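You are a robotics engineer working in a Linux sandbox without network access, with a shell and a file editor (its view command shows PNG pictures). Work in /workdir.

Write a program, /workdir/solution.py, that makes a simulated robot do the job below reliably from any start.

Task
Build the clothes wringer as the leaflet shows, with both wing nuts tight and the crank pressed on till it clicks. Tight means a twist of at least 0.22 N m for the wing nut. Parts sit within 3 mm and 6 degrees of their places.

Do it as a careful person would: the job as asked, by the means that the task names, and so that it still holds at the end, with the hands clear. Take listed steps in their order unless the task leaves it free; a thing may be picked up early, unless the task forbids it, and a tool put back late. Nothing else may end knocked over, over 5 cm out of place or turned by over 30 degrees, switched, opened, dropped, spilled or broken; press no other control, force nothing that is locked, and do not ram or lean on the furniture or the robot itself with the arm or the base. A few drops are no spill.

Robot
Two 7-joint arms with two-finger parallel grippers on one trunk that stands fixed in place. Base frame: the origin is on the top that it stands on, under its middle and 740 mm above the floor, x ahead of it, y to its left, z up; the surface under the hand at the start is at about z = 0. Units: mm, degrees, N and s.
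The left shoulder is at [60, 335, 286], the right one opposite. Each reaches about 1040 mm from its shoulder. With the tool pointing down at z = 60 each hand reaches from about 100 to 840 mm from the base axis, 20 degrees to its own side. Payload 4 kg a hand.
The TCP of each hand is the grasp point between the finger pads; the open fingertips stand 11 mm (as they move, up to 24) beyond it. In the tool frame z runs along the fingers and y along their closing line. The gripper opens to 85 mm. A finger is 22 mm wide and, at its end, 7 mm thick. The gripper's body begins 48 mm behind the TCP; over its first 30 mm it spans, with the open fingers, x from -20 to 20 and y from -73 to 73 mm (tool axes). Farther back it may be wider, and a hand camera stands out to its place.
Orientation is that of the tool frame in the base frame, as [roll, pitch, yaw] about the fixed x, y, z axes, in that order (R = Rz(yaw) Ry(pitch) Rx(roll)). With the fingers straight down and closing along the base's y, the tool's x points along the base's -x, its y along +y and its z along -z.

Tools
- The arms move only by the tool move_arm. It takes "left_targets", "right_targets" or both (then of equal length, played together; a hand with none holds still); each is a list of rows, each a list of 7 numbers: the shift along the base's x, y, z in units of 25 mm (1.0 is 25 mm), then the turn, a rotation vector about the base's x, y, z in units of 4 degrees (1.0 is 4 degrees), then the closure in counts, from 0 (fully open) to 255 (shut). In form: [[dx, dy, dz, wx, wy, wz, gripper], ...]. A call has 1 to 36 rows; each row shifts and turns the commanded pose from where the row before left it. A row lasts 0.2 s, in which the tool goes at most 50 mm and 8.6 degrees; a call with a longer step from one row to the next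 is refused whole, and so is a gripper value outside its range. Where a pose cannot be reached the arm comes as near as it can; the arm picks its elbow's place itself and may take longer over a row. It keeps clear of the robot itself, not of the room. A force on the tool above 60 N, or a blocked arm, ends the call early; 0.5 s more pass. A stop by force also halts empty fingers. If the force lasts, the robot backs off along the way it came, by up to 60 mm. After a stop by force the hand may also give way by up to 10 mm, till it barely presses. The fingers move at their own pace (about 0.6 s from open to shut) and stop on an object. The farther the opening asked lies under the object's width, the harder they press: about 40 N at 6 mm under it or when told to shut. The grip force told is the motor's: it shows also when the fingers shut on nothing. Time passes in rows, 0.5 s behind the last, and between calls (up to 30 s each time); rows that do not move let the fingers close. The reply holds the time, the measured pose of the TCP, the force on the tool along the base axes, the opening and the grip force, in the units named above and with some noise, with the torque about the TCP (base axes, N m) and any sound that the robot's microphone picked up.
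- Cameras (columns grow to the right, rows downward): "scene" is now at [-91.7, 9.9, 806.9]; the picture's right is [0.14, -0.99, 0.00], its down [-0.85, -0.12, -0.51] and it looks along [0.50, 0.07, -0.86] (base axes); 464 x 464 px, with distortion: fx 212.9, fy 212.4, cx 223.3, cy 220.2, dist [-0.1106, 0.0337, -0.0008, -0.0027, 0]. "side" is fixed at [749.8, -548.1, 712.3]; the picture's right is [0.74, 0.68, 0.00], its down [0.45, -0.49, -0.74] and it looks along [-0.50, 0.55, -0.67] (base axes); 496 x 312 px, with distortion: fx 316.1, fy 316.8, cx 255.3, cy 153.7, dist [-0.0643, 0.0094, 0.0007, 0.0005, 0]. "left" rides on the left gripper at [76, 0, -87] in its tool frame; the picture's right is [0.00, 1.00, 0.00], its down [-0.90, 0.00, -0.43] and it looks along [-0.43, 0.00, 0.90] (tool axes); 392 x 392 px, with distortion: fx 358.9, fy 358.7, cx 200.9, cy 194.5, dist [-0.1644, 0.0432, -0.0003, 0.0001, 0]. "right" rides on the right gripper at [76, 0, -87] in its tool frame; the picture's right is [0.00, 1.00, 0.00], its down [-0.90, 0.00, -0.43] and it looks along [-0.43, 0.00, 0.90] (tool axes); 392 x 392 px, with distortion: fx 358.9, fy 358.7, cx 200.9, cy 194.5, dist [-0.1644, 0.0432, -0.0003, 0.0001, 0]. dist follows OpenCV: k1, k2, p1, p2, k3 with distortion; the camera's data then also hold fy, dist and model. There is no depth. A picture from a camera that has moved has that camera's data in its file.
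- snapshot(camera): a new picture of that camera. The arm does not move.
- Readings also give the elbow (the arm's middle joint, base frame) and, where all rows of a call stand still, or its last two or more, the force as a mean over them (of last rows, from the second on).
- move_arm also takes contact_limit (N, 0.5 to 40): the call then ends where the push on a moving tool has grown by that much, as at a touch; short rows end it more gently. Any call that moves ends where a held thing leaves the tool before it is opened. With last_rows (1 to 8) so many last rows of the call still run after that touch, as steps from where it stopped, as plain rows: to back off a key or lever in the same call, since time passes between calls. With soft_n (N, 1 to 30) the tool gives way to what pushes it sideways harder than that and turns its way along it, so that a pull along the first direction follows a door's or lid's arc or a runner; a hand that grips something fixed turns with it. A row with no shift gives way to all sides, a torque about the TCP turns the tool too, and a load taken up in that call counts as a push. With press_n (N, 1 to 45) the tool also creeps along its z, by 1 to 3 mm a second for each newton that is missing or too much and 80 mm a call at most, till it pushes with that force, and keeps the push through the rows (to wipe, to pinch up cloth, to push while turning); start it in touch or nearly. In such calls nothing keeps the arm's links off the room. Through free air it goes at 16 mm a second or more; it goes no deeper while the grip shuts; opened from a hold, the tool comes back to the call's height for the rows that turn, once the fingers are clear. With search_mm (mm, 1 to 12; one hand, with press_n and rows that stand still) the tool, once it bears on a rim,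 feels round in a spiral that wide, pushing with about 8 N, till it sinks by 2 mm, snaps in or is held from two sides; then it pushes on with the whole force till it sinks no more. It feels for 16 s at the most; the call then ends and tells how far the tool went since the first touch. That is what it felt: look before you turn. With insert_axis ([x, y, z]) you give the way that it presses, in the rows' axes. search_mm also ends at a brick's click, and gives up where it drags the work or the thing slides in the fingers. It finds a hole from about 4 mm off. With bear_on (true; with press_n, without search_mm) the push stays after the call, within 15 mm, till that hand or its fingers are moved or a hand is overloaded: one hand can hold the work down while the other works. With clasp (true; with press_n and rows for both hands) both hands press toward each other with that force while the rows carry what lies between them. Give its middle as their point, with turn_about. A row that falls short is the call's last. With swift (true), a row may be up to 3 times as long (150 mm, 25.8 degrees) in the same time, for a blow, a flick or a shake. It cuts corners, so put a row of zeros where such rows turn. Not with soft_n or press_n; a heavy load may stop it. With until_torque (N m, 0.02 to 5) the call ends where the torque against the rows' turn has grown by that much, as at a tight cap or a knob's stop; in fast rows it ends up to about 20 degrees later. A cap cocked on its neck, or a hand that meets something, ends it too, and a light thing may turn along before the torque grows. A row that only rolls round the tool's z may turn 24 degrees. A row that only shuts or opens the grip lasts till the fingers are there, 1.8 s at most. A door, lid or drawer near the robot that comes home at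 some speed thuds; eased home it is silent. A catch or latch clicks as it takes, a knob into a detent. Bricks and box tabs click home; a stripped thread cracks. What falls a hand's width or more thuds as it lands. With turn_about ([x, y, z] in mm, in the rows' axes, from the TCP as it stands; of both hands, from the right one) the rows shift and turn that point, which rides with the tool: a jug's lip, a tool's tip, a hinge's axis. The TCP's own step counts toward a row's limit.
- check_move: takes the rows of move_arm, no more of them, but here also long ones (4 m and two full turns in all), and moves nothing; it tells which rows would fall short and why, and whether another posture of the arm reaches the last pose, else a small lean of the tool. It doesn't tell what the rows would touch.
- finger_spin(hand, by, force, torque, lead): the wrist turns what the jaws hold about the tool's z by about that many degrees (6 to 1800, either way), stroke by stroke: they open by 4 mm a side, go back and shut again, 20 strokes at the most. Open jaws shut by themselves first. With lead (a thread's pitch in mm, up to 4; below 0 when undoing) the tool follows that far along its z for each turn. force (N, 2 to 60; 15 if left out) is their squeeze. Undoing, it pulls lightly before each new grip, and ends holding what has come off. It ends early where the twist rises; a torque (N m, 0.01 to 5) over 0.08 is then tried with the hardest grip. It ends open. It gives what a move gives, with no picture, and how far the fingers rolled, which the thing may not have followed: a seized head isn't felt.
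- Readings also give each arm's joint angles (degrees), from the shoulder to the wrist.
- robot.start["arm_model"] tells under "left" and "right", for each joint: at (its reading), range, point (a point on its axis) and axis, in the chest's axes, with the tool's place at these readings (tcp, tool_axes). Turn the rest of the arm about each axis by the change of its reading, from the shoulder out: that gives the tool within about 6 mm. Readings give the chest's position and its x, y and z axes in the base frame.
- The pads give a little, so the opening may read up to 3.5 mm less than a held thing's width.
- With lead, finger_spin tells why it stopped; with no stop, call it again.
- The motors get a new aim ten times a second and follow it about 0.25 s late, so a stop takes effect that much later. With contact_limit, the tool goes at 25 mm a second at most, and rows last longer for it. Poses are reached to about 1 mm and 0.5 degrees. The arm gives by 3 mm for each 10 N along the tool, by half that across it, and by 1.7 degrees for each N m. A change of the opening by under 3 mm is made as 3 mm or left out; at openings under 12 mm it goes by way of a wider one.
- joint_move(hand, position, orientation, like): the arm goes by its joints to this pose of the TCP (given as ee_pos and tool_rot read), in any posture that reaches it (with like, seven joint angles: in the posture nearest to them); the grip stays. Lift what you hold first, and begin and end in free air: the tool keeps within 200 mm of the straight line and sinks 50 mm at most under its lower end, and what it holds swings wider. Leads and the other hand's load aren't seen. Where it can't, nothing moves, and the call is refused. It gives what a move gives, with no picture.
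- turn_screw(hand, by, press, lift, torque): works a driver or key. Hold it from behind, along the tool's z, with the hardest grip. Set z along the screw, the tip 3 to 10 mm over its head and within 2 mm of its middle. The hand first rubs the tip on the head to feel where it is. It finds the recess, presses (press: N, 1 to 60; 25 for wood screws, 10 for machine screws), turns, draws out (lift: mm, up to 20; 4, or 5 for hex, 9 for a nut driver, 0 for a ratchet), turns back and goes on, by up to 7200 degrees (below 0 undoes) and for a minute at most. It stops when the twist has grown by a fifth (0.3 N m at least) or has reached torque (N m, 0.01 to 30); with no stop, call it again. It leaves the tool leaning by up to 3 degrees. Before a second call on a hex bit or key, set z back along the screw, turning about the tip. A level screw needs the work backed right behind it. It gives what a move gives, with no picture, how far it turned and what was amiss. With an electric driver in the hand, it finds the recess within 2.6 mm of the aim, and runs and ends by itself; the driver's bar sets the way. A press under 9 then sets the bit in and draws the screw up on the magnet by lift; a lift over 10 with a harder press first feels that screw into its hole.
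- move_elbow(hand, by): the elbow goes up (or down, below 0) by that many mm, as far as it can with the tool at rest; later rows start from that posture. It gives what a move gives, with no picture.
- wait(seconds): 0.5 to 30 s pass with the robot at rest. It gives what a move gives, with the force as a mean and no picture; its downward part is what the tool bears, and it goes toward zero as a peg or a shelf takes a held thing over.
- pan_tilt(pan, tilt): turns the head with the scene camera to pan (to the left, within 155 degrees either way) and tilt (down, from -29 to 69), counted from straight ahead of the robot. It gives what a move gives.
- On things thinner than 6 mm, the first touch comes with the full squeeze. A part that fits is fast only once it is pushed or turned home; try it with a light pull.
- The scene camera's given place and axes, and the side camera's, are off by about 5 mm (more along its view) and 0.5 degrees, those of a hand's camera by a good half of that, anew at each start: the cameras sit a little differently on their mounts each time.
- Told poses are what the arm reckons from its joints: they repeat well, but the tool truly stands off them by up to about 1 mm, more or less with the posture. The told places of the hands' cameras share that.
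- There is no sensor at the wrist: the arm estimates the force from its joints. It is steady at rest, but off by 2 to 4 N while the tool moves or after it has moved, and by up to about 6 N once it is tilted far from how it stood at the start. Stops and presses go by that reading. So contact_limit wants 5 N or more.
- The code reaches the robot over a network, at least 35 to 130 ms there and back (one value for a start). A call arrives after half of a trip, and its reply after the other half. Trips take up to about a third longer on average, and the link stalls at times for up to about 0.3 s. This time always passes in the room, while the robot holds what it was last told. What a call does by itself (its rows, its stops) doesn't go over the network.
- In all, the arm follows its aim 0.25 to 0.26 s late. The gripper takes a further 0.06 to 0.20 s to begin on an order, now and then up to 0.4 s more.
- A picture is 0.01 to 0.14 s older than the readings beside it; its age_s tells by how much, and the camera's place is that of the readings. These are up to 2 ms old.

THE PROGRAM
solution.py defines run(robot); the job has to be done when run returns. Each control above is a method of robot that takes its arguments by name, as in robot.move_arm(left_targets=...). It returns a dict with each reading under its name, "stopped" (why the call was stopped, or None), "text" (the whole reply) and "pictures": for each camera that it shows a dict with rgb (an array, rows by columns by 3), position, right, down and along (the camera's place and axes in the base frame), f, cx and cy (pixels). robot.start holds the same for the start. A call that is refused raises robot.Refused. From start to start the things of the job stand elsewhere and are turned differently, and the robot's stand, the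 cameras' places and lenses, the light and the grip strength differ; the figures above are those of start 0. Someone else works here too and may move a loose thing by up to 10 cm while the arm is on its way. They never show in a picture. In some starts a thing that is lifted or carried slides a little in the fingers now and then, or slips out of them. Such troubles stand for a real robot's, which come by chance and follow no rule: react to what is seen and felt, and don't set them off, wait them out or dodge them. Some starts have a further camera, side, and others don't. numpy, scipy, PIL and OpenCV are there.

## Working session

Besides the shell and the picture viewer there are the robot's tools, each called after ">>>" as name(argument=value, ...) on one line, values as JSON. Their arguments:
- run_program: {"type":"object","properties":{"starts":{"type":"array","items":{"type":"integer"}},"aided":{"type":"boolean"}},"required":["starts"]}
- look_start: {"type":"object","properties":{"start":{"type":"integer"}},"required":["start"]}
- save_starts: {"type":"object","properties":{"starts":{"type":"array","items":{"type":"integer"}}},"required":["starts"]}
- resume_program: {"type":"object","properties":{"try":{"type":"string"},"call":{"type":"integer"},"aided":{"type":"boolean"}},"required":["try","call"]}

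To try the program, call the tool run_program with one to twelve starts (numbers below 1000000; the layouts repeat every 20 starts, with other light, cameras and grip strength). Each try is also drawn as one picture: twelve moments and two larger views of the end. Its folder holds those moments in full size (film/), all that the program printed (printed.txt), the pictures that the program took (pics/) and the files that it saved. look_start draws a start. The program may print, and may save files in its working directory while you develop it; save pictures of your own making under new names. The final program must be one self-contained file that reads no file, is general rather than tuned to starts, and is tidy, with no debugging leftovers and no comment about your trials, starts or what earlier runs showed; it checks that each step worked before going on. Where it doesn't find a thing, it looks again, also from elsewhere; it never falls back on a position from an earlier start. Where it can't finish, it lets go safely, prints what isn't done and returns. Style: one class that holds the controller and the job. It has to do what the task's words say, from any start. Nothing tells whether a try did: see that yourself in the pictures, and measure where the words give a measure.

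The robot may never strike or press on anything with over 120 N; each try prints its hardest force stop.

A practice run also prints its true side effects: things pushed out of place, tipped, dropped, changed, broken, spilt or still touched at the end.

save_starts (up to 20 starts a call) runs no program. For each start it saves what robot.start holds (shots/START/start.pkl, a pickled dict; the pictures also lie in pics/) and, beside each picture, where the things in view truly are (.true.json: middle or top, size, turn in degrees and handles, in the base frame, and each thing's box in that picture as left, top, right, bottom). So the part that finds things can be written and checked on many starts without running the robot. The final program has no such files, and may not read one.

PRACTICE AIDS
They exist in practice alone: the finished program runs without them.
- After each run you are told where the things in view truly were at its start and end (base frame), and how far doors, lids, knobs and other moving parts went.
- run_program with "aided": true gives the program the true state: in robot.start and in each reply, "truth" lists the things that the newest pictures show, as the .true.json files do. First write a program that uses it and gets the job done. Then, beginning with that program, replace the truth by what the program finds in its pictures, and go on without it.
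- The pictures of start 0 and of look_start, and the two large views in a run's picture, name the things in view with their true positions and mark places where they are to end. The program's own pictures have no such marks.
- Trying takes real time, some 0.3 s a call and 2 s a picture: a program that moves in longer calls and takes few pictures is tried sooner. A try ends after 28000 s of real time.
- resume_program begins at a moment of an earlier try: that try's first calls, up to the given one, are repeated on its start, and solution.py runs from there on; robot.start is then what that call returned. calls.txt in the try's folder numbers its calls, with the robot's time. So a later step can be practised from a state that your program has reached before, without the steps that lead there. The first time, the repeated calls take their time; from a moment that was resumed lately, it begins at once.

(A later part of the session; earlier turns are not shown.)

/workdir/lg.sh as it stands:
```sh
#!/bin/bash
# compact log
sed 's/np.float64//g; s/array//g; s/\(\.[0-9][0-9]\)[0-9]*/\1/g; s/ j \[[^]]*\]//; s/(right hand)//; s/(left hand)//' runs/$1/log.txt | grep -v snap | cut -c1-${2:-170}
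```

```bash
cd /workdir && sed -n 1,330p src/4_ctl.py
```

```text
# ---------------------------------------------------------------- the controller and the job

TRAVEL, SURE, FINE = 290.0, 1.0, (5, 4, 3, 2, 2)
SURVEY = [("left", 400), ("left", 200), ("right", -400), ("right", -200), ("right", 0)]


def require(condition, trouble):
    if not condition:
        raise RuntimeError(trouble)


class Wringer:
    """One hand works at a time, by its own camera, while the other waits at the side."""

    def __init__(self, robot):
        self.robot = robot
        self.state = robot.start
        self.hand = "right"
        self.aim = self.tool()
        self.closure = 0
        self.told = {hand: inv(self.tool(hand)) @ camera_of(robot.start["pictures"][hand]) for hand in SIDE}
        self.mount = dict(self.told)
        self.table = {}
        self.frames = {}
        self.fixtures = list(ROBOT)
        self.todo = list(STEPS)
        self.built, self.loose, self.shunned = [], [], []
        self.load = None

    # ------------------------------------------------------------ moving

    def reading(self, name):
        return self.state[f"{self.hand}_{name}"]

    def tool(self, hand=None):
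        hand = hand or self.hand
        pose = shift(*self.state[hand + "_ee_pos"])
        pose[:3, :3] = Rotation.from_euler("xyz", self.state[hand + "_tool_rot"], degrees=True).as_matrix()
        return pose

    def follow(self, poses, **options):
        """Runs the tool through the poses; False where something stopped it."""
        for begin in range(0, len(poses), 36):
            way = [self.aim] + poses[begin:begin + 36]
            rows = [[*((b - a)[:3, 3] / 25), *(six_of(b @ inv(a))[3:] / 4), self.closure] for a, b in zip(way, way[1:])]
            self.state = self.robot.move_arm(**{self.hand + "_targets": np.array(rows).tolist()}, **options)
            miss = six_of(inv(way[-1]) @ self.tool())
            tracking = not self.state["stopped"] and norm(miss) < 2
            self.aim = way[-1] @ nudge(miss * (0.3 if tracking else 1))
            require(not self.load or self.gripping(), "it slipped out of the fingers")
            if self.state["stopped"]:
                return False
        return True

    def route(self, goal, step):
        """Poses on the straight way, turning the way round that the last joint allows."""
        hand, start = self.hand, self.aim
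        guess = easy_yaw(hand, start) - SIDE[hand] * self.reading("joint angles")[6]
        first = guess + wrap(yaw_of(start) - guess)
        last = easy_yaw(hand, goal) + wrap(yaw_of(goal) - easy_yaw(hand, goal))
        if norm(six_of(inv(start) @ goal)[3:]) < 45 and norm((goal - start)[:2, 3]) < 100:
            last = first + wrap(last - first)
        a, b = np.r_[start[:3, 3], first, lean_of(start)], np.r_[goal[:3, 3], last, lean_of(goal)]
        count = int(np.ceil(max(norm((b - a)[:3]) / step, (abs(last - first) + norm((b - a)[4:])) / 8, 1)))
        return [tool_at(v[:3], v[3], v[4:]) for v in np.linspace(a, b, count + 1)[1:]]

    def move(self, goal, step=25.0, **options):
        return self.follow(self.route(goal, step) + [goal], **options)

    def rise(self, z=TRAVEL, step=25.0):
        if self.aim[2, 3] < z - 3:
            self.move(shift(z=z - self.aim[2, 3]) @ self.aim, step)

    def raise_elbow(self):
        """Brings the elbow up, first undoing any half turn that the shoulder's joints have taken."""
        hand, joints = self.hand, self.reading("joint angles")
        if max(abs(joints[0]), abs(joints[2])) > 110:
            swing = -SIDE[hand] * heading(wrist_from_shoulder(hand, self.aim))
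            roll = -SIDE[hand] * wrap(yaw_of(self.aim) - easy_yaw(hand, self.aim))
            with suppress(self.robot.Refused):
                self.robot.joint_move(hand=hand, position=self.reading("ee_pos"), orientation=self.reading("tool_rot"),
                                      like=[swing, 10, 0, 90, 0, 80, roll])
        self.state = self.robot.move_elbow(hand=hand, by=300)
        self.aim = self.tool()

    def travel(self, goal):
        """Up, across above everything, and down to the goal."""
        above = shift(z=max(TRAVEL - goal[2, 3], 0)) @ goal
        for tolerance in (5, 5, 30):
            self.rise(above[2, 3])
            self.move(above, 35)
            self.raise_elbow()
            if norm(six_of(inv(above) @ self.aim)) < tolerance:
                self.move(goal)
                break
        require(norm(six_of(inv(goal) @ self.aim)) < 5, "the arm did not get there")

    def grip(self, opening):
        self.closure = int(np.clip(round(255 * (1 - opening / 85)), 0, 255))
        self.follow([self.aim] * 3)

    def gripping(self):
        return self.reading("grip_force") > 8

    def park(self):
        self.travel(tool_at([300, 520 * SIDE[self.hand], 360], 90 * SIDE[self.hand]))

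    def use(self, hand):
        if hand != self.hand:
            self.park()
            self.hand, self.closure = hand, 0
            self.aim = self.tool()

    # ------------------------------------------------------------ looking

    def look(self):
        picture = self.robot.snapshot(camera=self.hand)["pictures"][self.hand]
        table = self.table.setdefault(self.hand, tint(np.median(picture["rgb"], axis=(0, 1))))
        tool = camera_of(picture) @ inv(self.told[self.hand])
        return make_view(picture, tool, self.mount[self.hand], self.reading("opening"), table)

    def vantages(self, point, height):
        """Tool poses for looking straight down on a point, the easiest first."""
        poses = [overhead([*point[:2], height + extra], yaw) for extra in (0, 80, 160) for yaw in range(0, 360, 45)]
        return sorted(poses, key=lambda pose: strain(self.hand, pose) + pose[2, 3] / 200
                      + 3 * (self.room(pose, 85) < 20))

    def survey(self, x, y):
        """Pictures of the whole table from above, by hand."""
        views = {hand: [] for hand in SIDE}
        for hand, side in sorted(SURVEY, key=lambda spot: spot[0] != self.hand):
            self.use(hand)
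            self.travel(overhead([x, side + y * SIDE[hand], 440], 90 * SIDE[hand]))
            views[hand].append(self.look())
        return views

    def calibrate(self, frame):
        """Finds the camera's true place on the hand, and the frame's pose as this hand sees it, from three sides."""
        views = []
        for yaw in 90 * SIDE[self.hand] * np.array([1, 2, 3]):
            self.travel(tool_at([*(frame[:2, 3] - 45 * turn(Z, yaw)[:2, 0]), 300], yaw))
            views.append(self.look())
        pads = make_shape(pad_solids(85.2))
        bare = [SimpleNamespace(**{**vars(view), "blockers": []}) for view in views]

        def unpack(numbers):
            return self.told[self.hand] @ nudge(numbers[3:]), about(frame, [*numbers[:2], 0, 0, 0, numbers[2]])

        def scene(numbers):
            mount, pose = unpack(numbers)
            return ([(view, view.tool @ mount, FRAME, pose, self.assembly(pose)[1:]) for view in views]
                    + [(view, view.tool @ mount, pads, view.tool, ()) for view in bare])

        found = fit(scene, [6, 6, 3, 2, 2.5, 3.5, 0.2, 0.2, 0.2], reaches=(20, 16, 12, 8, 6, 4, 3, 2, 2))
        log('calibrate', found, [round(agreement(v, s, p, o), 2) for v, _, s, p, o in scene(found)], six_of(unpack(found)[1]))  #DEV
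        require(min(agreement(view, FRAME, pose, others) for view, _, _, pose, others in scene(found)[:3]) > 0.35,
                "the frame is not where it seemed to be")
        self.mount[self.hand], self.frames[self.hand] = unpack(found)

    def find_frame(self, views):
        """Finds the frame unless it still stands where it was, with the same end marked as the crank's."""
        old = self.frames.get("left")
        if len(self.frames) == 2 and max(agreement(v, FRAME, old, self.assembly(old)[1:]) for v in views) > 0.5:
            return
        sightings = [sighting for view in views for sighting in search(view, "frame", self.fixtures)]
        require(sightings, "the frame is not to be seen")
        frame = shift(*max(sightings, key=lambda s: s.score).pose[:2, 3])
        frame = frame @ turn(Z, heading(max(sightings, key=lambda s: s.score).pose[:3, 0]))
        if old is not None and frame[:3, 0] @ old[:3, 0] < 0:
            frame = frame @ HALF_TURN
        for hand in sorted(SIDE, key=lambda hand: hand != self.hand):
            self.use(hand)
            self.calibrate(frame)

    def look_round(self, attempt):
        """Finds the frame and all the parts that are still to be fitted; each attempt looks from other places."""
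        views = self.survey(*[(330, 0), (250, 60), (410, -60), (330, 120)][attempt % 4])
        everything = views["left"] + views["right"]
        self.fixtures = ROBOT + (find_leaflet(everything) or self.fixtures[len(ROBOT):])
        self.find_frame(everything)
        for hand in SIDE:
            for view in views[hand]:
                view.camera = view.tool @ self.mount[hand]
        wanted = [step.name for step in self.todo]
        sightings = [sighting for name in set(wanted) for view in everything
                     for sighting in search(view, name, self.assembly() + self.fixtures) if sighting.score > SURE]
        self.loose = []
        for new in sorted(sightings, key=lambda sighting: -sighting.score):
            if new.name in wanted and all(norm(new.middle - old.middle) > 18
                                          and gap(new.part, new.pose, old.part, old.pose) > -4 for old in self.loose):
                wanted.remove(new.name)
                self.loose.append(new)
                log('found', new.name, new.pose[:3, 3], round(heading(new.pose[:3, 0])), new.pose[2, :3], round(new.score, 2))  #DEV
        log('missing', wanted)  #DEV
        for v in everything: overlay(v, [(t.part, t.pose) for t in self.loose], f'o{self.robot.n:03d}_survey{[id(e) for e in everything].index(id(v))}')  #DEV

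    def inspect(self, thing):
        """Renews the pose of a loose part from a near picture."""
        self.use("left" if thing.middle[1] > 0 else "right")
        for pose in self.vantages(thing.middle, 190 + 1.4 * thing.rest.radius)[:2]:
            self.travel(pose)
            view = self.look()
            sightings = [sighting for sighting in search(view, thing.name, self.assembly() + self.fixtures)
                         if sighting.score > SURE - 0.1 and norm(sighting.middle - thing.middle) < 25]
            log('inspect', thing.name, [(round(s.score, 2), s.pose[:3, 3], round(heading(s.pose[:3, 0])), s.pose[2, :3]) for s in sightings[:3]])  #DEV
            overlay(view, [(s.part, s.pose) for s in sightings[:1]], f'o{self.robot.n:03d}_inspect')  #DEV
            if sightings:
                return vars(thing).update(vars(sightings[0]))
        raise RuntimeError("it is no longer where it was")

    def assembly(self, frame=None):
        frame = self.frames[self.hand] if frame is None else frame
        return [(FRAME, frame)] + [(part, frame @ place) for part, place in self.built]

    # ------------------------------------------------------------ choosing a hand and a hold

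    def room(self, tool, opening, skip=None):
        """How far the hand would be from the things around it."""
        things = self.assembly() + self.fixtures + [(t.part, t.pose) for t in self.loose if t is not skip]
        return min(gap(hand_shape(round(opening)), tool, *thing) for thing in things)

    def plan(self, things, holds, places, lifts=(0,)):
        """The easiest way to take one of the things to one of the places, which are given in the frame."""
        @cache
        def taking(i, h):
            return 3 * np.exp(-self.room(things[i].pose @ holds[h].tool, holds[h].width + 11, things[i]) / 2)

        @cache
        def putting(p, h):
            for lift in lifts:
                room = self.room(self.frames[self.hand] @ shift(z=lift) @ places[p] @ holds[h].tool,
                                 holds[h].width + 3, things[0])
                if room > 3:
                    break
            return 3 * np.exp(-room / 2) + (lift - lifts[0]) / 60, lift

        options = []
        for hand, (h, hold) in product(SIDE, enumerate(holds)):
            takes = [thing.pose @ hold.tool for thing in things]
            takes = [strain(hand, take) + 0.3 * min(strain(hand, shift(z=TRAVEL - take[2, 3]) @ take), 3)
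                     + 0.5 * sum(norm(six_of(inv(take) @ failed)) < 12 for failed in self.shunned) for take in takes]
            puts = [self.frames[hand] @ place @ hold.tool for place in places]
            puts = [strain(hand, put) + 0.6 * (1 + put[2, 2]) for put in puts]
            options += [(hold.cost + a + b + 0.05 * (hand != self.hand), hand, h, i, p)
                        for (i, a), (p, b) in product(enumerate(takes), enumerate(puts))]
        best = SimpleNamespace(cost=4.5, hand=None)
        for cost, hand, h, i, p in sorted(options):
            if cost < best.cost and cost + taking(i, h) < best.cost and cost + taking(i, h) + putting(p, h)[0] < best.cost:
                best = SimpleNamespace(cost=cost + taking(i, h) + putting(p, h)[0], hand=hand, hold=holds[h],
                                       thing=things[i], place=places[p], lift=putting(p, h)[1])
                best.dev = (cost, taking(i, h), putting(p, h), six_of(holds[h].tool @ DOWN), yaw_of(things[i].pose @ holds[h].tool), yaw_of(self.frames[hand] @ places[p] @ holds[h].tool))  #DEV
        log('plan', things[0].name, round(best.cost, 2), best.hand, getattr(best, 'dev', None))  #DEV
        return best

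    def choose_crank_end(self):
        """Turns the frame's coordinates so that x points to the end at which the crank is easier to press on."""
        step, costs = STEPS[-1], []
        cranks = [thing for thing in self.loose if thing.name == step.name]
        require(cranks, "the crank is not to be seen")
        for end in (shift(), HALF_TURN):
            costs.append(self.plan(cranks, step.holds, [end @ step.seat @ t for t in step.turns]).cost)
        if costs[1] < costs[0]:
            self.frames = {hand: frame @ HALF_TURN for hand, frame in self.frames.items()}

    # ------------------------------------------------------------ taking and putting

    def take(self, plan):
        """Grips the part as planned, and notes how it sits in the hand before it is lifted."""
        require(plan.hand, "no hand can get at it")
        self.use(plan.hand)
        thing, hold = plan.thing, plan.hold
        part, pose = thing.part, thing.pose
        self.shunned.append(pose @ hold.tool)
        others = self.assembly() + [(t.part, t.pose) for t in self.loose if t is not thing]
        above, back = shift(z=55 + 0.6 * thing.rest.radius) @ pose @ hold.tool, level(pose @ hold.tool)[:3, 0]
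        self.travel(max((shift(*-aside * back) @ above for aside in (45, 30, 15, 0)),
                        key=lambda tool: min(self.room(tool, 85, thing), 12) - 12 * (strain(self.hand, tool) > 1)))
        views = [self.look()]
        pose = refine(views, part, pose, [3, 3, 1, 0.3, 0.3, 4], others)
        log('near', pose[:3, 3] - thing.pose[:3, 3], round(agreement(views[-1], part, pose, others), 2), truly(self, thing.name, pose))  #DEV
        overlay(views[-1], [(part, pose)], f'o{self.robot.n:03d}_near')  #DEV
        require(agreement(views[0], part, pose, others) > 0.3, "it is no longer where it was")
        self.move(shift(z=55) @ pose @ hold.tool)
        self.grip(hold.width + 11)
        self.move(shift(z=30) @ pose @ hold.tool)
        views.append(self.look())
        sight = (views[0].camera - pose)[:3, 3]
        pose = max((refine(views, part, shift(*sight * z / sight[2]) @ pose, [3, 3, 3, 0.3, 0.3, 4], others)
                    for z in (0, -4, 6, 12)), key=lambda p: sum(agreement(v, part, p, others) for v in views))
        log('near', pose[:3, 3] - thing.pose[:3, 3], pose[:3, 3], [round(agreement(v, part, pose, others), 2) for v in views], truly(self, thing.name, pose))  #DEV
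        overlay(views[-1], [(part, pose)], f'o{self.robot.n:03d}_near')  #DEV
        require(agreement(views[1], part, pose, others) > 0.35, "it is no longer where it was")
        self.move(pose @ hold.tool, 2.5, contact_limit=8)
        require(norm((self.tool() - pose @ hold.tool)[:3, 3]) < 4, "the fingers met something")
        self.grip(hold.width - hold.squeeze)
        require(self.gripping() and abs(self.reading("opening") - hold.width) < 4, "the fingers missed it")
        view = self.look()
        pose = refine([view], part, pose, [2, 2, 0.05, 0.1, 0.1, 3], others, (10, 8, 6, 4, 3, 2, 2))
        held = inv(view.tool) @ pose
        self.load = SimpleNamespace(part=part, hold=hold, held=held, seen=in_hand(view, part, held), origin=pose)
        log('held', six_of(held @ hold.tool), 'seen', six_of(self.load.seen @ hold.tool), round(agreement(view, part, pose, others), 2), round(agreement(view, part, view.tool @ self.load.seen), 2), truly(self, thing.name, pose))  #DEV
        overlay(view, [(part, pose)], f'o{self.robot.n:03d}_held')  #DEV
        self.loose = [t for t in self.loose if t is not thing]
        self.rise(self.aim[2, 3] + 30, 6)

    def watch_load(self):
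        """A picture, after which the held part's pose takes in any sliding."""
        load, view, others = self.load, self.look(), self.assembly()
        seen = in_hand(view, load.part, load.seen, others)
        slid = norm(apply(seen, load.part.corners) - apply(load.seen, load.part.corners)).mean()
        before, after = (agreement(view, load.part, view.tool @ held, others) for held in (load.seen, seen))
        if slid > 1.2 and after > before + 0.13:
            load.held, load.seen = seen @ inv(load.seen) @ load.held, seen
        log('watch', 'SLID' * (load.seen is seen), round(slid, 2), round(before, 2), round(after, 2), truly(self, None, view.tool @ load.held))  #DEV
        view.blockers.append((load.part, view.tool @ load.held))
        return view

    def let_go(self):
        """Opens the fingers a little, rises clear and opens them fully."""
        width = self.reading("opening")
        self.load = None
        self.grip(width + 11)
        self.rise(self.aim[2, 3] + 25, 5)
        self.rise(260)
        self.grip(85)

    def set_down(self, pose):
        """Lowers the held part to a pose till it bears, and lets go."""
```

```bash
cd /workdir && sed -n 330,610p src/4_ctl.py
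```

```text
        """Lowers the held part to a pose till it bears, and lets go."""
        self.travel(shift(z=30) @ pose @ inv(self.load.held))
        self.watch_load()
        self.move(shift(z=8) @ pose @ inv(self.load.held), 4, contact_limit=8)
        self.move(shift(z=-3) @ pose @ inv(self.load.held), 1, contact_limit=6)
        pose = self.tool() @ self.load.held
        self.let_go()
        return pose

    def stand_up(self, thing):
        """Tips a lying part upright: a nut on to the top bar, a block where it lies."""
        if thing.name == "wing nut":
            spot = shift(z=NUT_SEAT)
        else:
            spot = inv(self.frames[self.hand]) @ shift(*thing.middle[:2], 4) @ thing.part.rests[0].pose
        plan = self.plan([thing], TIPPING_HOLDS[thing.name], [spot @ turn(Z, yaw) for yaw in range(0, 360, 20)])
        self.take(plan)
        thing.pose = level(self.set_down(self.frames[self.hand] @ plan.place))
        thing.rest = thing.part.rests[0]
        thing.middle = apply(thing.pose @ inv(thing.rest.pose), thing.rest.middle)
        self.loose.append(thing)

    def aim_at(self, step, views):
        """The frame's pose, as the pictures show it around the step's seat."""
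        others = self.assembly()[1:]
        frame = refine(views, FRAME, self.frames[self.hand], [0.8, 0.8, 0.5, 0.03, 0.03, 0.15], others, FINE)
        log('frame', six_of(inv(self.frames[self.hand]) @ frame), [round(agreement(v, FRAME, frame, others), 2) for v in views])  #DEV
        require(agreement(views[0], FRAME, frame, others) > 0.3, "the frame has moved")
        if step.guide:
            shape, place = step.guide
            frame = refine(views, shape, frame @ place, [0.8, 0.8, 0.3, 0.01, 0.01, 0.01], (), FINE) @ inv(place)
            log('guide', six_of(inv(self.frames[self.hand]) @ frame))  #DEV
        overlay(views[-1], [views[-1].blockers[-1], (step.guide[0], frame @ step.guide[1]) if step.guide else (FRAME, frame)], f'o{self.robot.n:03d}_aim', others * (not step.guide))  #DEV
        return frame

    def insert(self, step, plan):
        """Brings the held part to its seat; where it meets an edge, draws back and tries a little to one side."""
        frame = self.frames[self.hand]
        across = np.array([Y, Z] if step.axis is X else [X, Y])

        def goal(distance, poke=(0, 0)):
            return frame @ shift(*(distance * step.axis + poke @ across)) @ plan.place @ inv(self.load.held)

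        def still_to_go():
            return (inv(frame) @ self.tool() @ self.load.held - plan.place)[:3, 3] @ step.axis

        distance = step.catch + 10
        above = shift(z=max(TRAVEL - goal(distance)[2, 3], 0))
        self.travel(min((above @ shift(*side * frame[:3, 1]) @ goal(distance) for side in (70, -70)),
                        key=lambda pose: strain(self.hand, pose) + 3 * (self.room(pose, 85) < 20)))
        first = self.watch_load()
        frame = self.aim_at(step, [first])
        self.move(above @ goal(distance))
        if not self.move(goal(distance), 5, contact_limit=9):
            require(step.axis is Z, "something is in the way")
            distance = still_to_go() + 10
            self.move(goal(distance), 2)
        deepest, pokes = np.inf, [np.zeros(2)]
        while pokes:
            poke = pokes.pop(0)
            frame = self.aim_at(step, [first, self.watch_load()])
            self.move(goal(distance - 4, poke), 2)
            self.move(goal(plan.lift or -3, poke), 1.3, contact_limit=9)
            left = still_to_go()
            log('POKE', step.name, poke, round(left - plan.lift, 2))  #DEV
            if left < plan.lift + min(step.catch / 2, 5.5):
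                return
            if left < deepest - 4:
                deepest, pokes = left, list(poke + POKES)
            distance = max(deepest + 10, left + 6)
            self.move(goal(distance, poke), 2)
        self.move(goal(max(distance, step.catch + 7)), 3)
        raise RuntimeError("it does not go in")

    def see_seated(self, step):
        """The part's pose if the camera sees it in its seat, else None."""
        view, others, found = self.look(), self.assembly(), []
        seats = np.array([self.frames[self.hand] @ step.seat @ way for way in step.ways])
        for seat in seats:
            pose = refine([view], step.part, seat, step.play, others, (8, 6, *FINE))
            edges, colour = agreement(view, step.part, pose, others), colour_share(view, step.part, pose, others)
            found.append((edges + colour, edges > 0.4 and colour > 0.25 and norm((pose - seats)[:, :3, 3]).min() < 5, pose))
        _, fits, pose = max(found, key=lambda entry: entry[0])
        log('SEATED', step.name, fits, six_of(inv(self.frames[self.hand] @ step.seat) @ pose), round(agreement(view, step.part, pose, others), 2), round(colour_share(view, step.part, pose, others), 2), truly(self, step.name, pose))  #DEV
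        overlay(view, [(step.part, pose)], f'o{self.robot.n:03d}_seated', others)  #DEV
        return pose if fits else None

    def seated(self, step):
        """Whether the part is seen in its seat from either of two places above it."""
        point = apply(self.frames[self.hand], step.seat[:3, 3] * [1.25, 1, 1])
        for vantage in self.vantages(point, 400)[:2]:
            self.travel(vantage)
            if self.see_seated(step) is not None:
                return True
        return False

    # ------------------------------------------------------------ the wing nuts and the crank

    def twist(self):
        """The torque against turning clockwise, as the resting arm reads it."""
        self.follow([self.aim] * 2)
        return self.reading("torque")[2]

    def roll(self, angle, pace, **options):
        """Turns the tool clockwise about the vertical."""
        angles = np.linspace(0, angle, 1 + int(np.ceil(abs(angle) / pace)))[1:]
        return self.follow([about(self.aim, np.array([0, 0, 0, 0, 0, -a])) for a in angles], **options)

    def spare_roll(self):
        """How far the wrist can comfortably go on turning clockwise."""
        return 90 + wrap(yaw_of(self.aim) - easy_yaw(self.hand, self.aim))

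    def wind(self, push):
        """Turns the nut between the pads till the wrist ends, or its wings push the pads apart with that force."""
        for _ in range(8):
            if self.spare_roll() < 5:
                break
            free = self.roll(self.spare_roll(), 10, until_torque=0.35)
            for count in range(16):
                if self.reading("grip_force") > push:
                    return True
                if self.reading("grip_force") < 3 and (free or count > 2):
                    break
                self.roll(3, 1.5)
        return False

    def tighten(self, step):
        """Screws the nut down by half turns, with the fingers as a fork round its body, till it is well tight."""
        stud = apply(self.frames[self.hand], step.seat[:3, 3])
        easy = easy_yaw(self.hand, tool_at(stud, 0))
        self.travel(tool_at(stud + 70 * Z, easy))
        nut = self.see_seated(step)
        require(nut is not None, "it is not on its stud")
        goal = tool_at([*nut[:2, 3], NUT_SEAT + 5 + tip_reach(NUT_FORK)], easy + 10 + wrap(heading(nut[:3, 0]) - easy - 10, 180))
        self.grip(52)
        self.move(shift(z=35) @ goal)
        self.move(goal, 2.5, contact_limit=9)
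        require(norm((self.tool() - goal)[:3, 3]) < 3, "the fingers met something")
        push = 14
        for _ in range(20):
            self.grip(NUT_FORK)
            require(self.reading("opening") < NUT_FORK + 5, "the fingers are on its wings")
            if self.wind(push):
                loaded = self.twist()
                self.grip(52)
                log('TWIST', push, loaded, self.twist())  #DEV
                if loaded - self.twist() > 0.33:
                    return self.let_go()
                push = min(push + 3, 22)
            else:
                self.grip(52)
            self.roll(-190 if self.spare_roll() < 30 else -10, 12)
        raise RuntimeError("it does not get tight")

    def press_crank(self):
        """Pushes the held crank along the roller, ever harder, till it clicks; takes it off again if it does not."""
        out, start = self.frames[self.hand][:3, 0], self.aim
        for depth in range(4, 40, 4):
            free = self.follow([shift(*(back - depth) * out) @ start for back in (3, 2, 1, 0, 0, 0)])
            if any(sound in self.state["text"].partition("heard")[2] for sound in ("snap", "click")):
                return self.move(self.tool(), 3)
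            if not free:
                break
            self.aim = shift(*-depth * out) @ start
        self.move(shift(*30 * out) @ start, 3)
        raise RuntimeError("it does not click")

    def hang_crank(self, step):
        """Turns the crank by its hub till it hangs down, with the roller drawn back to the middle."""
        seat, width = self.frames[self.hand] @ step.seat, HUB_HOLD.width

        def tool(roll, out=0.0, aside=0.0):
            return seat @ shift(out, aside) @ turn(X, roll) @ HUB_HOLD.tool

        def effort(roll):
            return strain(self.hand, tool(roll)) + 3 * (self.room(tool(roll), width + 12) < 3) + (roll / 80) ** 2

        if not self.load:
            self.travel(shift(z=40) @ tool(min(range(-40, 41, 8), key=effort), 10))
        self.load = None
        self.grip(width + 12)
        for _ in range(8):
            crank = self.see_seated(step)
            require(crank is not None, "it is not on the roller")
            out, aside, _, rolled = six_of(inv(seat) @ crank)[:4]
            if abs(rolled) < 3 and abs(out) < 1.5:
                self.move(self.aim @ shift(z=-30), 5)
                return self.let_go()
            by = np.clip(-rolled, -32, 32)
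            start = min(range(-48, 49, 8), key=lambda roll: effort(roll) + effort(roll + by) + 9 * (abs(rolled - roll) > 94))
            require(self.move(tool(start, out, aside), 3, contact_limit=10), "the fingers met something")
            self.grip(width - HUB_HOLD.squeeze)
            self.follow([tool(start + by * share, out * (1 - share), aside) for share in np.minimum(np.arange(1, 12) / 9, 1)])
            self.grip(width + 12)
        raise RuntimeError("it does not turn down")

    # ------------------------------------------------------------ the job

    def prepare(self, again):
        if not again:
            self.use("left")
            self.look_round(0)
        self.choose_crank_end()

    def fit_part(self, step, again):
        if again and self.seated(step):
            return
        things = [thing for thing in self.loose if thing.name == step.name]
        require(things, "it is not to be seen")
        places = [step.seat @ t for t in step.turns]
        plan = self.plan(things, step.holds, places, step.lifts) if len(things) > 1 else None
        thing = plan.thing if plan and plan.hand else things[0]
        self.inspect(thing)
        if step.name in TIPPING_HOLDS and abs(thing.pose[2, 2]) < 0.7:
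            self.stand_up(thing)
        plan = self.plan([thing], step.holds, places, step.lifts)
        self.take(plan)
        self.insert(step, plan)
        if step.name == "crank":
            return self.press_crank()
        self.let_go()
        require(self.see_seated(step) is not None or self.seated(step), "it does not sit in its place")

    def recover(self):
        """Puts back what the hand holds, and brings the hand up clear."""
        if self.load and self.gripping():
            self.set_down(self.load.origin)
        else:
            self.let_go()

    def persist(self, name, action):
        """Does something; where that fails, looks round and has another go, with the same hand to begin."""
        for attempt in range(5):
            try:
                if attempt:
                    hand = self.hand
                    self.recover()
                    self.look_round(attempt - 1)
                    self.use(hand)
                return action(attempt > 0)
            except (RuntimeError, self.robot.Refused) as trouble:
                print(f"{name}: {trouble}")
                log('TROUBLE', name, trouble)  #DEV
        raise RuntimeError(name)

    def do_step(self, step):
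        self.persist(step.name, lambda again: self.fit_part(step, again))
        if step.name == "wing nut":
            keep(self, 'nut on')  #DEV
            self.persist(step.name, lambda again: self.tighten(step))
        if step.name == "crank":
            self.persist(step.name, lambda again: self.hang_crank(step))
        self.built.append((step.part, step.seat))

    def build(self):
        try:
            if not self.frames:  #DEV0
                self.persist("looking round", self.prepare)
            while self.todo:
                keep(self, self.todo[0].name)  #DEV
                self.do_step(self.todo[0])
                self.todo.pop(0)
            print("The wringer is built.")
        except RuntimeError:
            print("Not done:", ", ".join(step.name for step in self.todo))
            self.recover()
        self.park()


def run(robot):
    return dev_run(robot)  #DEV
    Wringer(robot).build()
```

```bash
cd /workdir && cat dev/lib.py dev/t_nut.py; ls runs; ./lg.sh 025_start9 200 | tail -70
```

```text
import sys,pickle,json,glob,os,time
sys.path.insert(0,'/workdir/dev')
from mont import mont
import re
_src=''.join(open(f'/workdir/src/{f}').read() for f in ('1_geo.py','0_dev.py','2_parts.py','3_vis.py'))
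exec(_src)
def log(*a): print(*a)
SETS=['/workdir/runs/006_start3','/workdir/runs/006_start16']+[f'/workdir/runs/007_start{s}' for s in (12,25,49,77,104,131)]
NOMINAL=np.eye(4); NOMINAL[:3,:3]=np.array([[0,1,0],[-np.cos(np.radians(25.5)),0,-np.sin(np.radians(25.5))],[-np.sin(np.radians(25.5)),0,np.cos(np.radians(25.5))]]).T; NOMINAL[:3,3]=[76,0,-87]
CAL=pickle.load(open('/workdir/dev/cal.pkl','rb'))
TABLE={D+h[:4]:tint(np.median(np.vstack([pickle.load(open(f'{D}/{h}_s{i}.pkl','rb'))[0]['rgb'].reshape(-1,3) for i in (0,1)]),0)) for D in SETS for h in SIDE}
def V(f,cal=None):
    p,o=pickle.load(open(f,'rb'))[:2]
    tool=camera_of(p)@inv(NOMINAL)
    v=make_view(p,tool,NOMINAL if cal is None else NOMINAL@nudge(cal[3:9]),85,TABLE.get(f.rsplit('/',1)[0]+f.rsplit('/',1)[1][:4],np.array([.22,-.33,4.8]))); v.name=f; v.truth=o.get('truth'); return v
def L(D,h,n,cal=True): return V(f'{D}/{h}_{n}.pkl' if os.path.exists(f'{D}/{h}_{n}.pkl') else f'{D}/{n}.pkl',CAL[D,h] if cal else None)
def O(f):
    """a view saved by overlay"""
    d=pickle.load(open(f,'rb'))
    v=make_view(dict(rgb=d['rgb'],f=d['focal'][0],fy=d['focal'][1],cx=d['centre'][0],cy=d['centre'][1],dist=d['dist']),d['tool'],inv(d['tool'])@d['camera'],d.get('opening',85),d.get('table',np.array([.22,-.33,4.8]))); v.poses=d['poses']; v.name=f; return v
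def truth(d,name=None): return [t for t in json.load(open(d+'/truth.json')) if name in (None,t['name'])]
def draw(view,items,scale=3,crop=None,raw=False,gain=1.0):
    im=cv2.resize((view.rgb*gain).clip(0,255).astype(np.uint8),None,fx=scale,fy=scale,interpolation=cv2.INTER_CUBIC)
    allp=[]
    for it in items:
        _,px,nn=seen_edges(view,*it)
        allp.append(px)
        if not raw:
            for q in px: cv2.circle(im,tuple(int(round(x)) for x in (q+0.5)*scale-0.5),1,(0,255,255),-1)
    if crop:
        c=(np.vstack(allp).min(0)+np.vstack(allp).max(0))/2*scale if sum(map(len,allp)) else np.array(im.shape[1::-1])/2
        im=cv2.getRectSubPix(im,(crop,crop),tuple(np.round(c)))
    return im[::-1,::-1].copy()
def ortho(view,pose,u,v,res=6,grid=10,gain=1.0):
    U,W=np.meshgrid(np.arange(u[0],u[1],1/res),np.arange(v[1],v[0],-1/res))
    im=sample(view.rgb,project(view,apply(pose,np.stack([U,W,0*U],-1)))); im=(im*gain).clip(0,255).astype(np.uint8)
    for a in range(int(np.ceil(u[0]/grid))*grid,int(u[1]),grid):
        x=int(round((a-u[0])*res)); im[::6,x]=(0,255,255); cv2.putText(im,str(a),(x+2,12),0,0.4,(255,255,255),1)
    for b in range(int(np.ceil(v[0]/grid))*grid+grid*(v[0]%grid==0),int(v[1]),grid):
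        y=int(round((v[1]-b)*res)); im[y,::6]=(0,255,255); cv2.putText(im,str(b),(0,y-2),0,0.4,(255,255,255),1)
    return im
exec(open('/workdir/dev/lib.py').read())
N=PARTS['wing nut']; ims=[]
vs=[O(f'/workdir/runs/025_start9/{f}.pkl') for f in ['o515_near','o519_near']]
def best(vs,p0):
    c=[refine(vs,N,p0@turn(Z,r),[3,3,2,8,8,5]) for r in (-20,-10,0,10,20)]
    p=max(c,key=lambda p:sum(agreement(v,N,p) for v in vs))
    return p,[round(agreement(v,N,p),2) for v in vs]
p,a=best(vs,vs[1].poses[0]); print(p[:3,3],np.degrees(np.arcsin(p[2,:3])),a)
ims.append(draw(vs[1],[(N,p)],scale=2,crop=300,gain=1.3))
for D in SETS:
    for f in glob.glob(D+'/*wing-nut*.pkl'):
        h=f.split('/')[-1].split('_')[0]; v=V(f,CAL[D,h])
        ts=[t for t in v.truth if t['name']=='wing nut' and t['tilt']>45]
        if not ts: continue
        t=ts[0]; px=project(v,np.array(t['centre'],float))
        if norm(px-196)>80: continue
        c=[best([v],shift(*t['centre'])@turn(Z,t['yaw']+y)@turn(X,90)@shift(z=-11.5)) for y in (0,180)]
        p,a=max(c,key=lambda c:c[1]); t0=[q['centre'] for q in truth(D,'wing nut') if q['tilt']>45]
        print(D[-8:],t0,t['centre'],t['tilt'],p[:3,3],np.degrees(np.arcsin(p[2,:3])),a)
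        ims.append(draw(v,[(N,p)],scale=2,crop=300,gain=1.3))
mont(ims,5)
002_start1
003_start0
004_start0
005_start2
006_start16
006_start3
007_start104
007_start12
007_start131
007_start25
007_start49
007_start77
008_start3
009_start3
010_start3
011_start3
012_start3
013_start3
014_start3
015_start3
016_start3
017_start3
018_start3
019_start3
020_start3
021_start3
022_start3
023_start12
023_start26
023_start3
023_start9
024_start9
025_start9
#682 t1269/519 3 l [355.5 -142.1 313.7] [179.6 -25.1 -89.6] F [-0.73 1.15 -1.17] T [-0.3 -0.08 -0.2 ] o 85.1 0.1
#683 t1270/520 2 l [355.6 -142.2 329.1] [179.7 -25.1 -89.7] F [0.6 0.5 0.5] T [-0.06 0.08 -0.2 ] o 85.1 0.1
#684 t1274/524 21 l [329.6 552.1 329.1] [179.7 -25.3 -89.6] F [-0.2 1. 1.7] T [-0.15 -0.21 0. ] o 85.1 0.0
#685 t1276/524 move_elbow l {'by': 300} [329.8 551.6 329.2] [179.7 -25.3 -89.7] F [-0.2 0.9 1.6] T [-0.14 -0.22 0.01] o 85.1 0.1
#686 t1276/525 2 l [330.1 552.4 328.8] [-179.6 -24.8 -90.4] F [1.4 0.5 0.7] T [-0.21 0.01 -0.19] o 85.1 0.1
#688 t1279/527 7 l [329.3 352.2 329. ] [-179.7 -24.7 -90.5] F [-0.3 2.4 -0.1] T [-0.36 -0.05 -0.09] o 85.1 0.1
#689 t1280/528 move_elbow l {'by': 300} [329.4 352.7 328.8] [-179.7 -24.8 -90.4] F [-0.4 2.5 0.1] T [-0.34 -0.07 -0.1 ] o 85.1 0.0
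#690 t1281/529 2 l [330.3 351.5 328.7] [179.7 -25.3 -89.6] F [0.5 1. 0.6] T [-0.14 0.12 -0.11] o 85.1 0.1
#692 t1282/530 3 l [330.6 351.6 359.8] [179.8 -25.1 -89.7] F [0.8 1.7 -1.3] T [-0.39 0.03 -0.28] o 85.1 0.0
#693 t1284/532 6 l [300.5 520. 360.6] [180. -0.1 -89.9] F [-0.3 0. 0.9] T [-0.08 -0.26 -0.07] o 85.1 0.1
#694 t1285/532 move_elbow l {'by': 300} [300.4 519.7 360.5] [180. -0.1 -89.9] F [-0.3 0.2 1.1] T [-0.08 -0.29 -0.07] o 85.1 0.1
#695 t1286/533 2 l [300.6 519.6 359.2] [180. -0.1 -89.9] F [-0.2 -0.3 1.8] T [-0.06 -0.2 -0.04] o 85.1 0.0
#696 t1288/534 5 r [329.4 -552.2 329. ] [179.8 -25.3 90. ] F [-1. -0.3 0.5] T [0.03 -0.09 0.07] o 85.1 0.0
#697 t1288/535 move_elbow r {'by': 300} [329.4 -551.9 329.2] [179.8 -25.2 90. ] F [-0.8 -0.4 0.4] T [0.05 -0.07 0.07] o 85.1 0.2
#698 t1290/536 2 r [330.5 -551.8 328.9] [179.9 -24.7 90. ] F [-0.4 -0.6 -0.4] T [-0.03 0.12 -0.02] o 85.1 0.1
#700 t1292/538 7 r [329.7 -351.5 328.9] [-180. -25. 90.] F [-0.7 -2. -1.9] T [0.29 0.05 -0.21] o 85.1 0.0
#701 t1293/539 move_elbow r {'by': 300} [329.9 -352. 328.7] [-180. -25.1 89.9] F [-0.7 -2. -1.9] T [0.29 0.05 -0.22] o 85.1 0.0
#702 t1294/539 2 r [329.9 -352. 328.8] [-180. -25.1 89.9] F [-0.7 -2. -1.9] T [0.28 0.06 -0.2 ] o 85.1 0.1
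#704 t1296/542 7 r [329.9 -151.8 328.6] [-179.8 -24.9 89.9] F [-0.5 -0.1 -0.2] T [0.14 0.11 -0.01] o 85.1 0.1
#705 t1297/542 move_elbow r {'by': 300} [330. -152.1 328.6] [-179.8 -24.9 89.9] F [-0.5 -0.1 -0.2] T [0.14 0.12 -0.02] o 85.1 0.1
#706 t1298/543 2 r [330.1 -152. 329.7] [-179.8 -24.9 89.9] F [-0.6 -0.8 -0.1] T [0.13 0.02 -0.01] o 85.1 0.0
found crank [159.64 -79.37 14.71] -86 [0.09 0.99 0.05] 1.22
found wing nut [162.03 -75.7 12. ] -153 [0. 1. 0.] 1.22
missing []
#708 t1300/547 3 r [330.1 -152.4 360.2] [-179.9 -24.9 89.9] F [0.8 -1.4 -0.1] T [0.24 0.18 -0.17] o 85.1 0.2
#709 t1304/549 12 r [300.5 -520.1 360.1] [-180. 0.1 90.3] F [-0.9 -0.2 0.3] T [-0.11 -0.07 0.02] o 85.1 0.0
#710 t1304/550 move_elbow r {'by': 300} [300.6 -519.8 360.3] [-180. 0.1 90.3] F [-0.9 -0.3 0.5] T [-0.09 -0.05 0.03] o 85.1 0.0
#711 t1305/551 2 r [299.6 -519.7 360.3] [180. 0.1 89.7] F [1.5 -0.3 -0.4] T [-0.09 0.14 -0.04] o 85.1 0.0
#712 t1311/555 21 l [332.3 -152.2 289.5] [-179.8 -25. -45. ] F [-1.5 1.2 -0.1] T [-0.15 -0.27 -0.06] o 85.1 0.1
#713 t1312/556 move_elbow l {'by': 300} [332.2 -151.8 289.6] [-179.8 -25. -45. ] F [-0.3 0.4 1.1] T [-0.06 -0.05 -0.01] o 85.1 0.1
#714 t1313/557 2 l [332.4 -151.8 288.6] [-179.8 -25. -45. ] F [-0.7 0. 1.5] T [0.05 -0.05 0.09] o 85.1 0.2
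SEATED wing nut False [0.01 -0.15 -5.97 0.01 -0. -6.33] 0.21 0.04 TRUE [285.0, 31.0, 193.0] y-56.0 t0 d[185.14 56.65 -2.55]
#716 t1317/561 10 l [355.1 -141.7 290.4] [179.9 -24.8 -90. ] F [0.1 0.4 0.4] T [-0.18 -0.08 -0.02] o 85.1 0.0
#717 t1319/563 move_elbow l {'by': 300} [354.6 -142. 289.3] [179.9 -24.8 -90. ] F [0.7 0.6 1.1] T [-0.12 0.15 -0.06] o 85.1 0.0
#718 t1320/563 2 l [355. -141.9 289.4] [179.9 -24.8 -90. ] F [0.7 0.6 1.1] T [-0.11 0.16 -0.06] o 85.1 0.0
SEATED wing nut False [-0.07 -0.03 -6.07 -0.01 -0.01 146.18] 0.15 0.0 TRUE [285.0, 31.0, 193.0] y-56.0 t0 d[-138.22 -135.66 -2.46]
#720 t1322/567 4 l [355.8 -141.8 360.2] [179.9 -24.8 -90. ] F [0.3 -0.1 0. ] T [-0.19 -0.04 -0.19] o 85.1 0.1
#721 t1327/570 20 l [299.9 519.5 360.1] [179.9 -0.2 -90. ] F [0.1 -0.7 1.6] T [-0.06 -0.12 -0.01] o 85.1 0.1
#722 t1328/571 move_elbow l {'by': 300} [300. 519.2 360.2] [179.9 -0.2 -90. ] F [0.3 -0.6 1.5] T [-0.05 -0.12 -0.01] o 85.1 0.1
#723 t1329/572 2 l [300.4 520.4 360.4] [179.9 -0.2 -90. ] F [-0.2 -0.2 0.5] T [-0.11 -0.2 0.05] o 85.1 0.0
#724 t1337/578 27 r [156.8 -33.7 290.3] [-179.9 -25. -90.1] F [1.5 -0.4 -1.3] T [-0.21 0.02 -0.19] o 85.1 0.0
#725 t1338/579 move_elbow r {'by': 300} [156.8 -33.7 290.3] [-179.9 -24.9 -90. ] F [1.5 -0.4 -1.4] T [-0.22 0. -0.19] o 85.1 0.0
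#726 t1341/581 9 r [156.9 -34.7 110.3] [-180. -25.3 -90. ] F [1.1 0.4 0.6] T [-0.3 0.04 -0.12] o 85.1 0.1
inspect wing nut [((1.12), ([163.7 , -75.29, 11.95]), -145, ([-0., 1., 0.])), ((1.1), ([162.73, -75.95, 11.97]), -148, ([-0., 1., -0.]))]
plan wing nut 1.06 left ((0.69), (0.17), ((0.19), 0), ([0. , 19.52, 21.9 , -58.11, -58.11, -75.73]), (124.76), (9.41))
#728 t1344/584 11 r [156.7 -34.3 359.8] [-180. -25.1 -90. ] F [1.6 1.2 -1.3] T [-0.62 0.06 -0.15] o 85.1 0.1
#729 t1350/589 27 r [300.4 -520.6 358.9] [179.7 -0.3 89.7] F [0. -0.2 -1.1] T [-0.15 -0.11 0.01] o 85.1 0.0
#730 t1352/591 move_elbow r {'by': 300} [300.1 -520.7 359.5] [179.6 -0.1 89.6] F [1.1 -0.4 -1.5] T [0.05 0.17 -0.05] o 85.1 0.0
#731 t1354/591 2 r [300. -520.3 360.5] [-179.9 -0.2 90.2] F [-0.1 0.2 -1.9] T [-0.12 -0.17 -0.14] o 85.1 0.0
#732 t1358/595 19 l [151.2 -58.1 289.2] [179.9 -14.5 -55.2] F [-0.8 2.2 2. ] T [-0.38 -0.04 -0.17] o 85.1 0.0
#733 t1361/597 move_elbow l {'by': 300} [151.5 -57.6 289.7] [179.9 -14.6 -55.3] F [-0.8 0.6 1.4] T [-0.23 -0.02 -0.02] o 85.1 0.1
#734 t1364/599 9 l [151.5 -57.2 99.7] [-179.8 -15.2 -55.2] F [-0.5 0.9 2.1] T [-0.03 -0.16 0.08] o 85.1 0.1
near [-0.1 -0.29 0.01] 0.62 TRUE [157.0, -66.0, 13.0] y-146.0 t90 d[0.12 1.04 0.13]
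#736 t1365/601 2 l [151.2 -58.1 86.7] [-179.7 -15.2 -56.4] F [-0.3 1.1 2.2] T [-0.12 -0.01 0.08] o 85.1 0.0
#737 t1366/602 3 l [151.2 -58. 86.7] [-179.7 -15.2 -56.4] F [-0.29 1.09 2.26] T [-0.12 -0.02 0.06] o 51.3 0.1
#738 t1368/603 3 l [151.5 -57.2 61.2] [180. -14.8 -56.9] F [-0.6 1.2 1.9] T [-0.27 -0.24 0.1 ] o 51.3 0.1
near [-0.59 -0.71 1.79] [163.12 -76. 13.74] [0.7, 0.71] TRUE [157.0, -66.0, 13.0] y-146.0 t90 d[-0.52 -0.74 0.23]
#740 t1371/606 13 l {'contact_limit': 8} [151.5 -57.1 33.9] [-180. -14.7 -57.3] F [0.2 -0.7 1.9] T [0.08 0.02 0.06] o 51.3 0.1
#741 t1373/608 3 l [151.5 -57.2 34. ] [180. -14.8 -57.8] F [-0.13 0.26 2.39] T [-0.03 -0.02 0. ] o 32.0 0.0
TROUBLE wing nut the fingers missed it
#742 t1374/609 3 l [151.5 -57.2 34. ] [180. -14.8 -57.8] F [-0.12 0.51 2.58] T [-0.03 -0.01 0.01] o 43.2 0.1
#743 t1376/610 6 l [151.6 -57.5 58.7] [180. -14.8 -57.8] F [-0.5 1.2 -0.5] T [-0.51 -0.15 -0.13] o 43.2 0.1
#744 t1378/612 10 l [151.8 -57.2 260.9] [179.9 -14.7 -57.8] F [-0.6 1.8 -0.2] T [-0.33 -0.07 -0.21] o 43.2 0.1
#745 t1380/613 3 l [151.9 -57.2 260.6] [-180. -14.7 -57.8] F [-0.58 1.85 -0.23] T [-0.31 -0.06 -0.2 ] o 85.1 0.0
#746 t1382/615 5 l [151.5 -57.2 360.3] [179.9 -14.7 -57.8] F [0.4 0.1 0.4] T [-0.14 0.03 -0.01] o 85.1 0.0
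#747 t1386/618 19 l [298.6 521.1 359.8] [179.9 -0.3 -89.8] F [-0.1 -0.1 0.2] T [0.02 -0.15 -0.11] o 85.1 0.0
#748 t1392/622 joint_move l {'position': [298.6, 521.1, 359.8], 'orientation': [179.9, -0.3, -89.8], 'like': [(-38.22), 10, 0, 90, 0, 80, (123.16)]} [298.1 521.1 359.9] [179.6 -0.4 -89.8] F [0.6 1.1 0
#749 t1393/623 move_elbow l {'by': 300} [298.3 520.9 359.9] [179.6 -0.4 -89.9] F [0.6 1.2 0.4] T [-0.14 -0.17 -0.26] o 85.1 0.0
#750 t1394/624 2 l [300.2 520.6 359.9] [-179.8 0.1 -89.9] F [-1.6 1. 0.5] T [-0.15 -0.46 -0.15] o 85.1 0.0
END 1393.8
```

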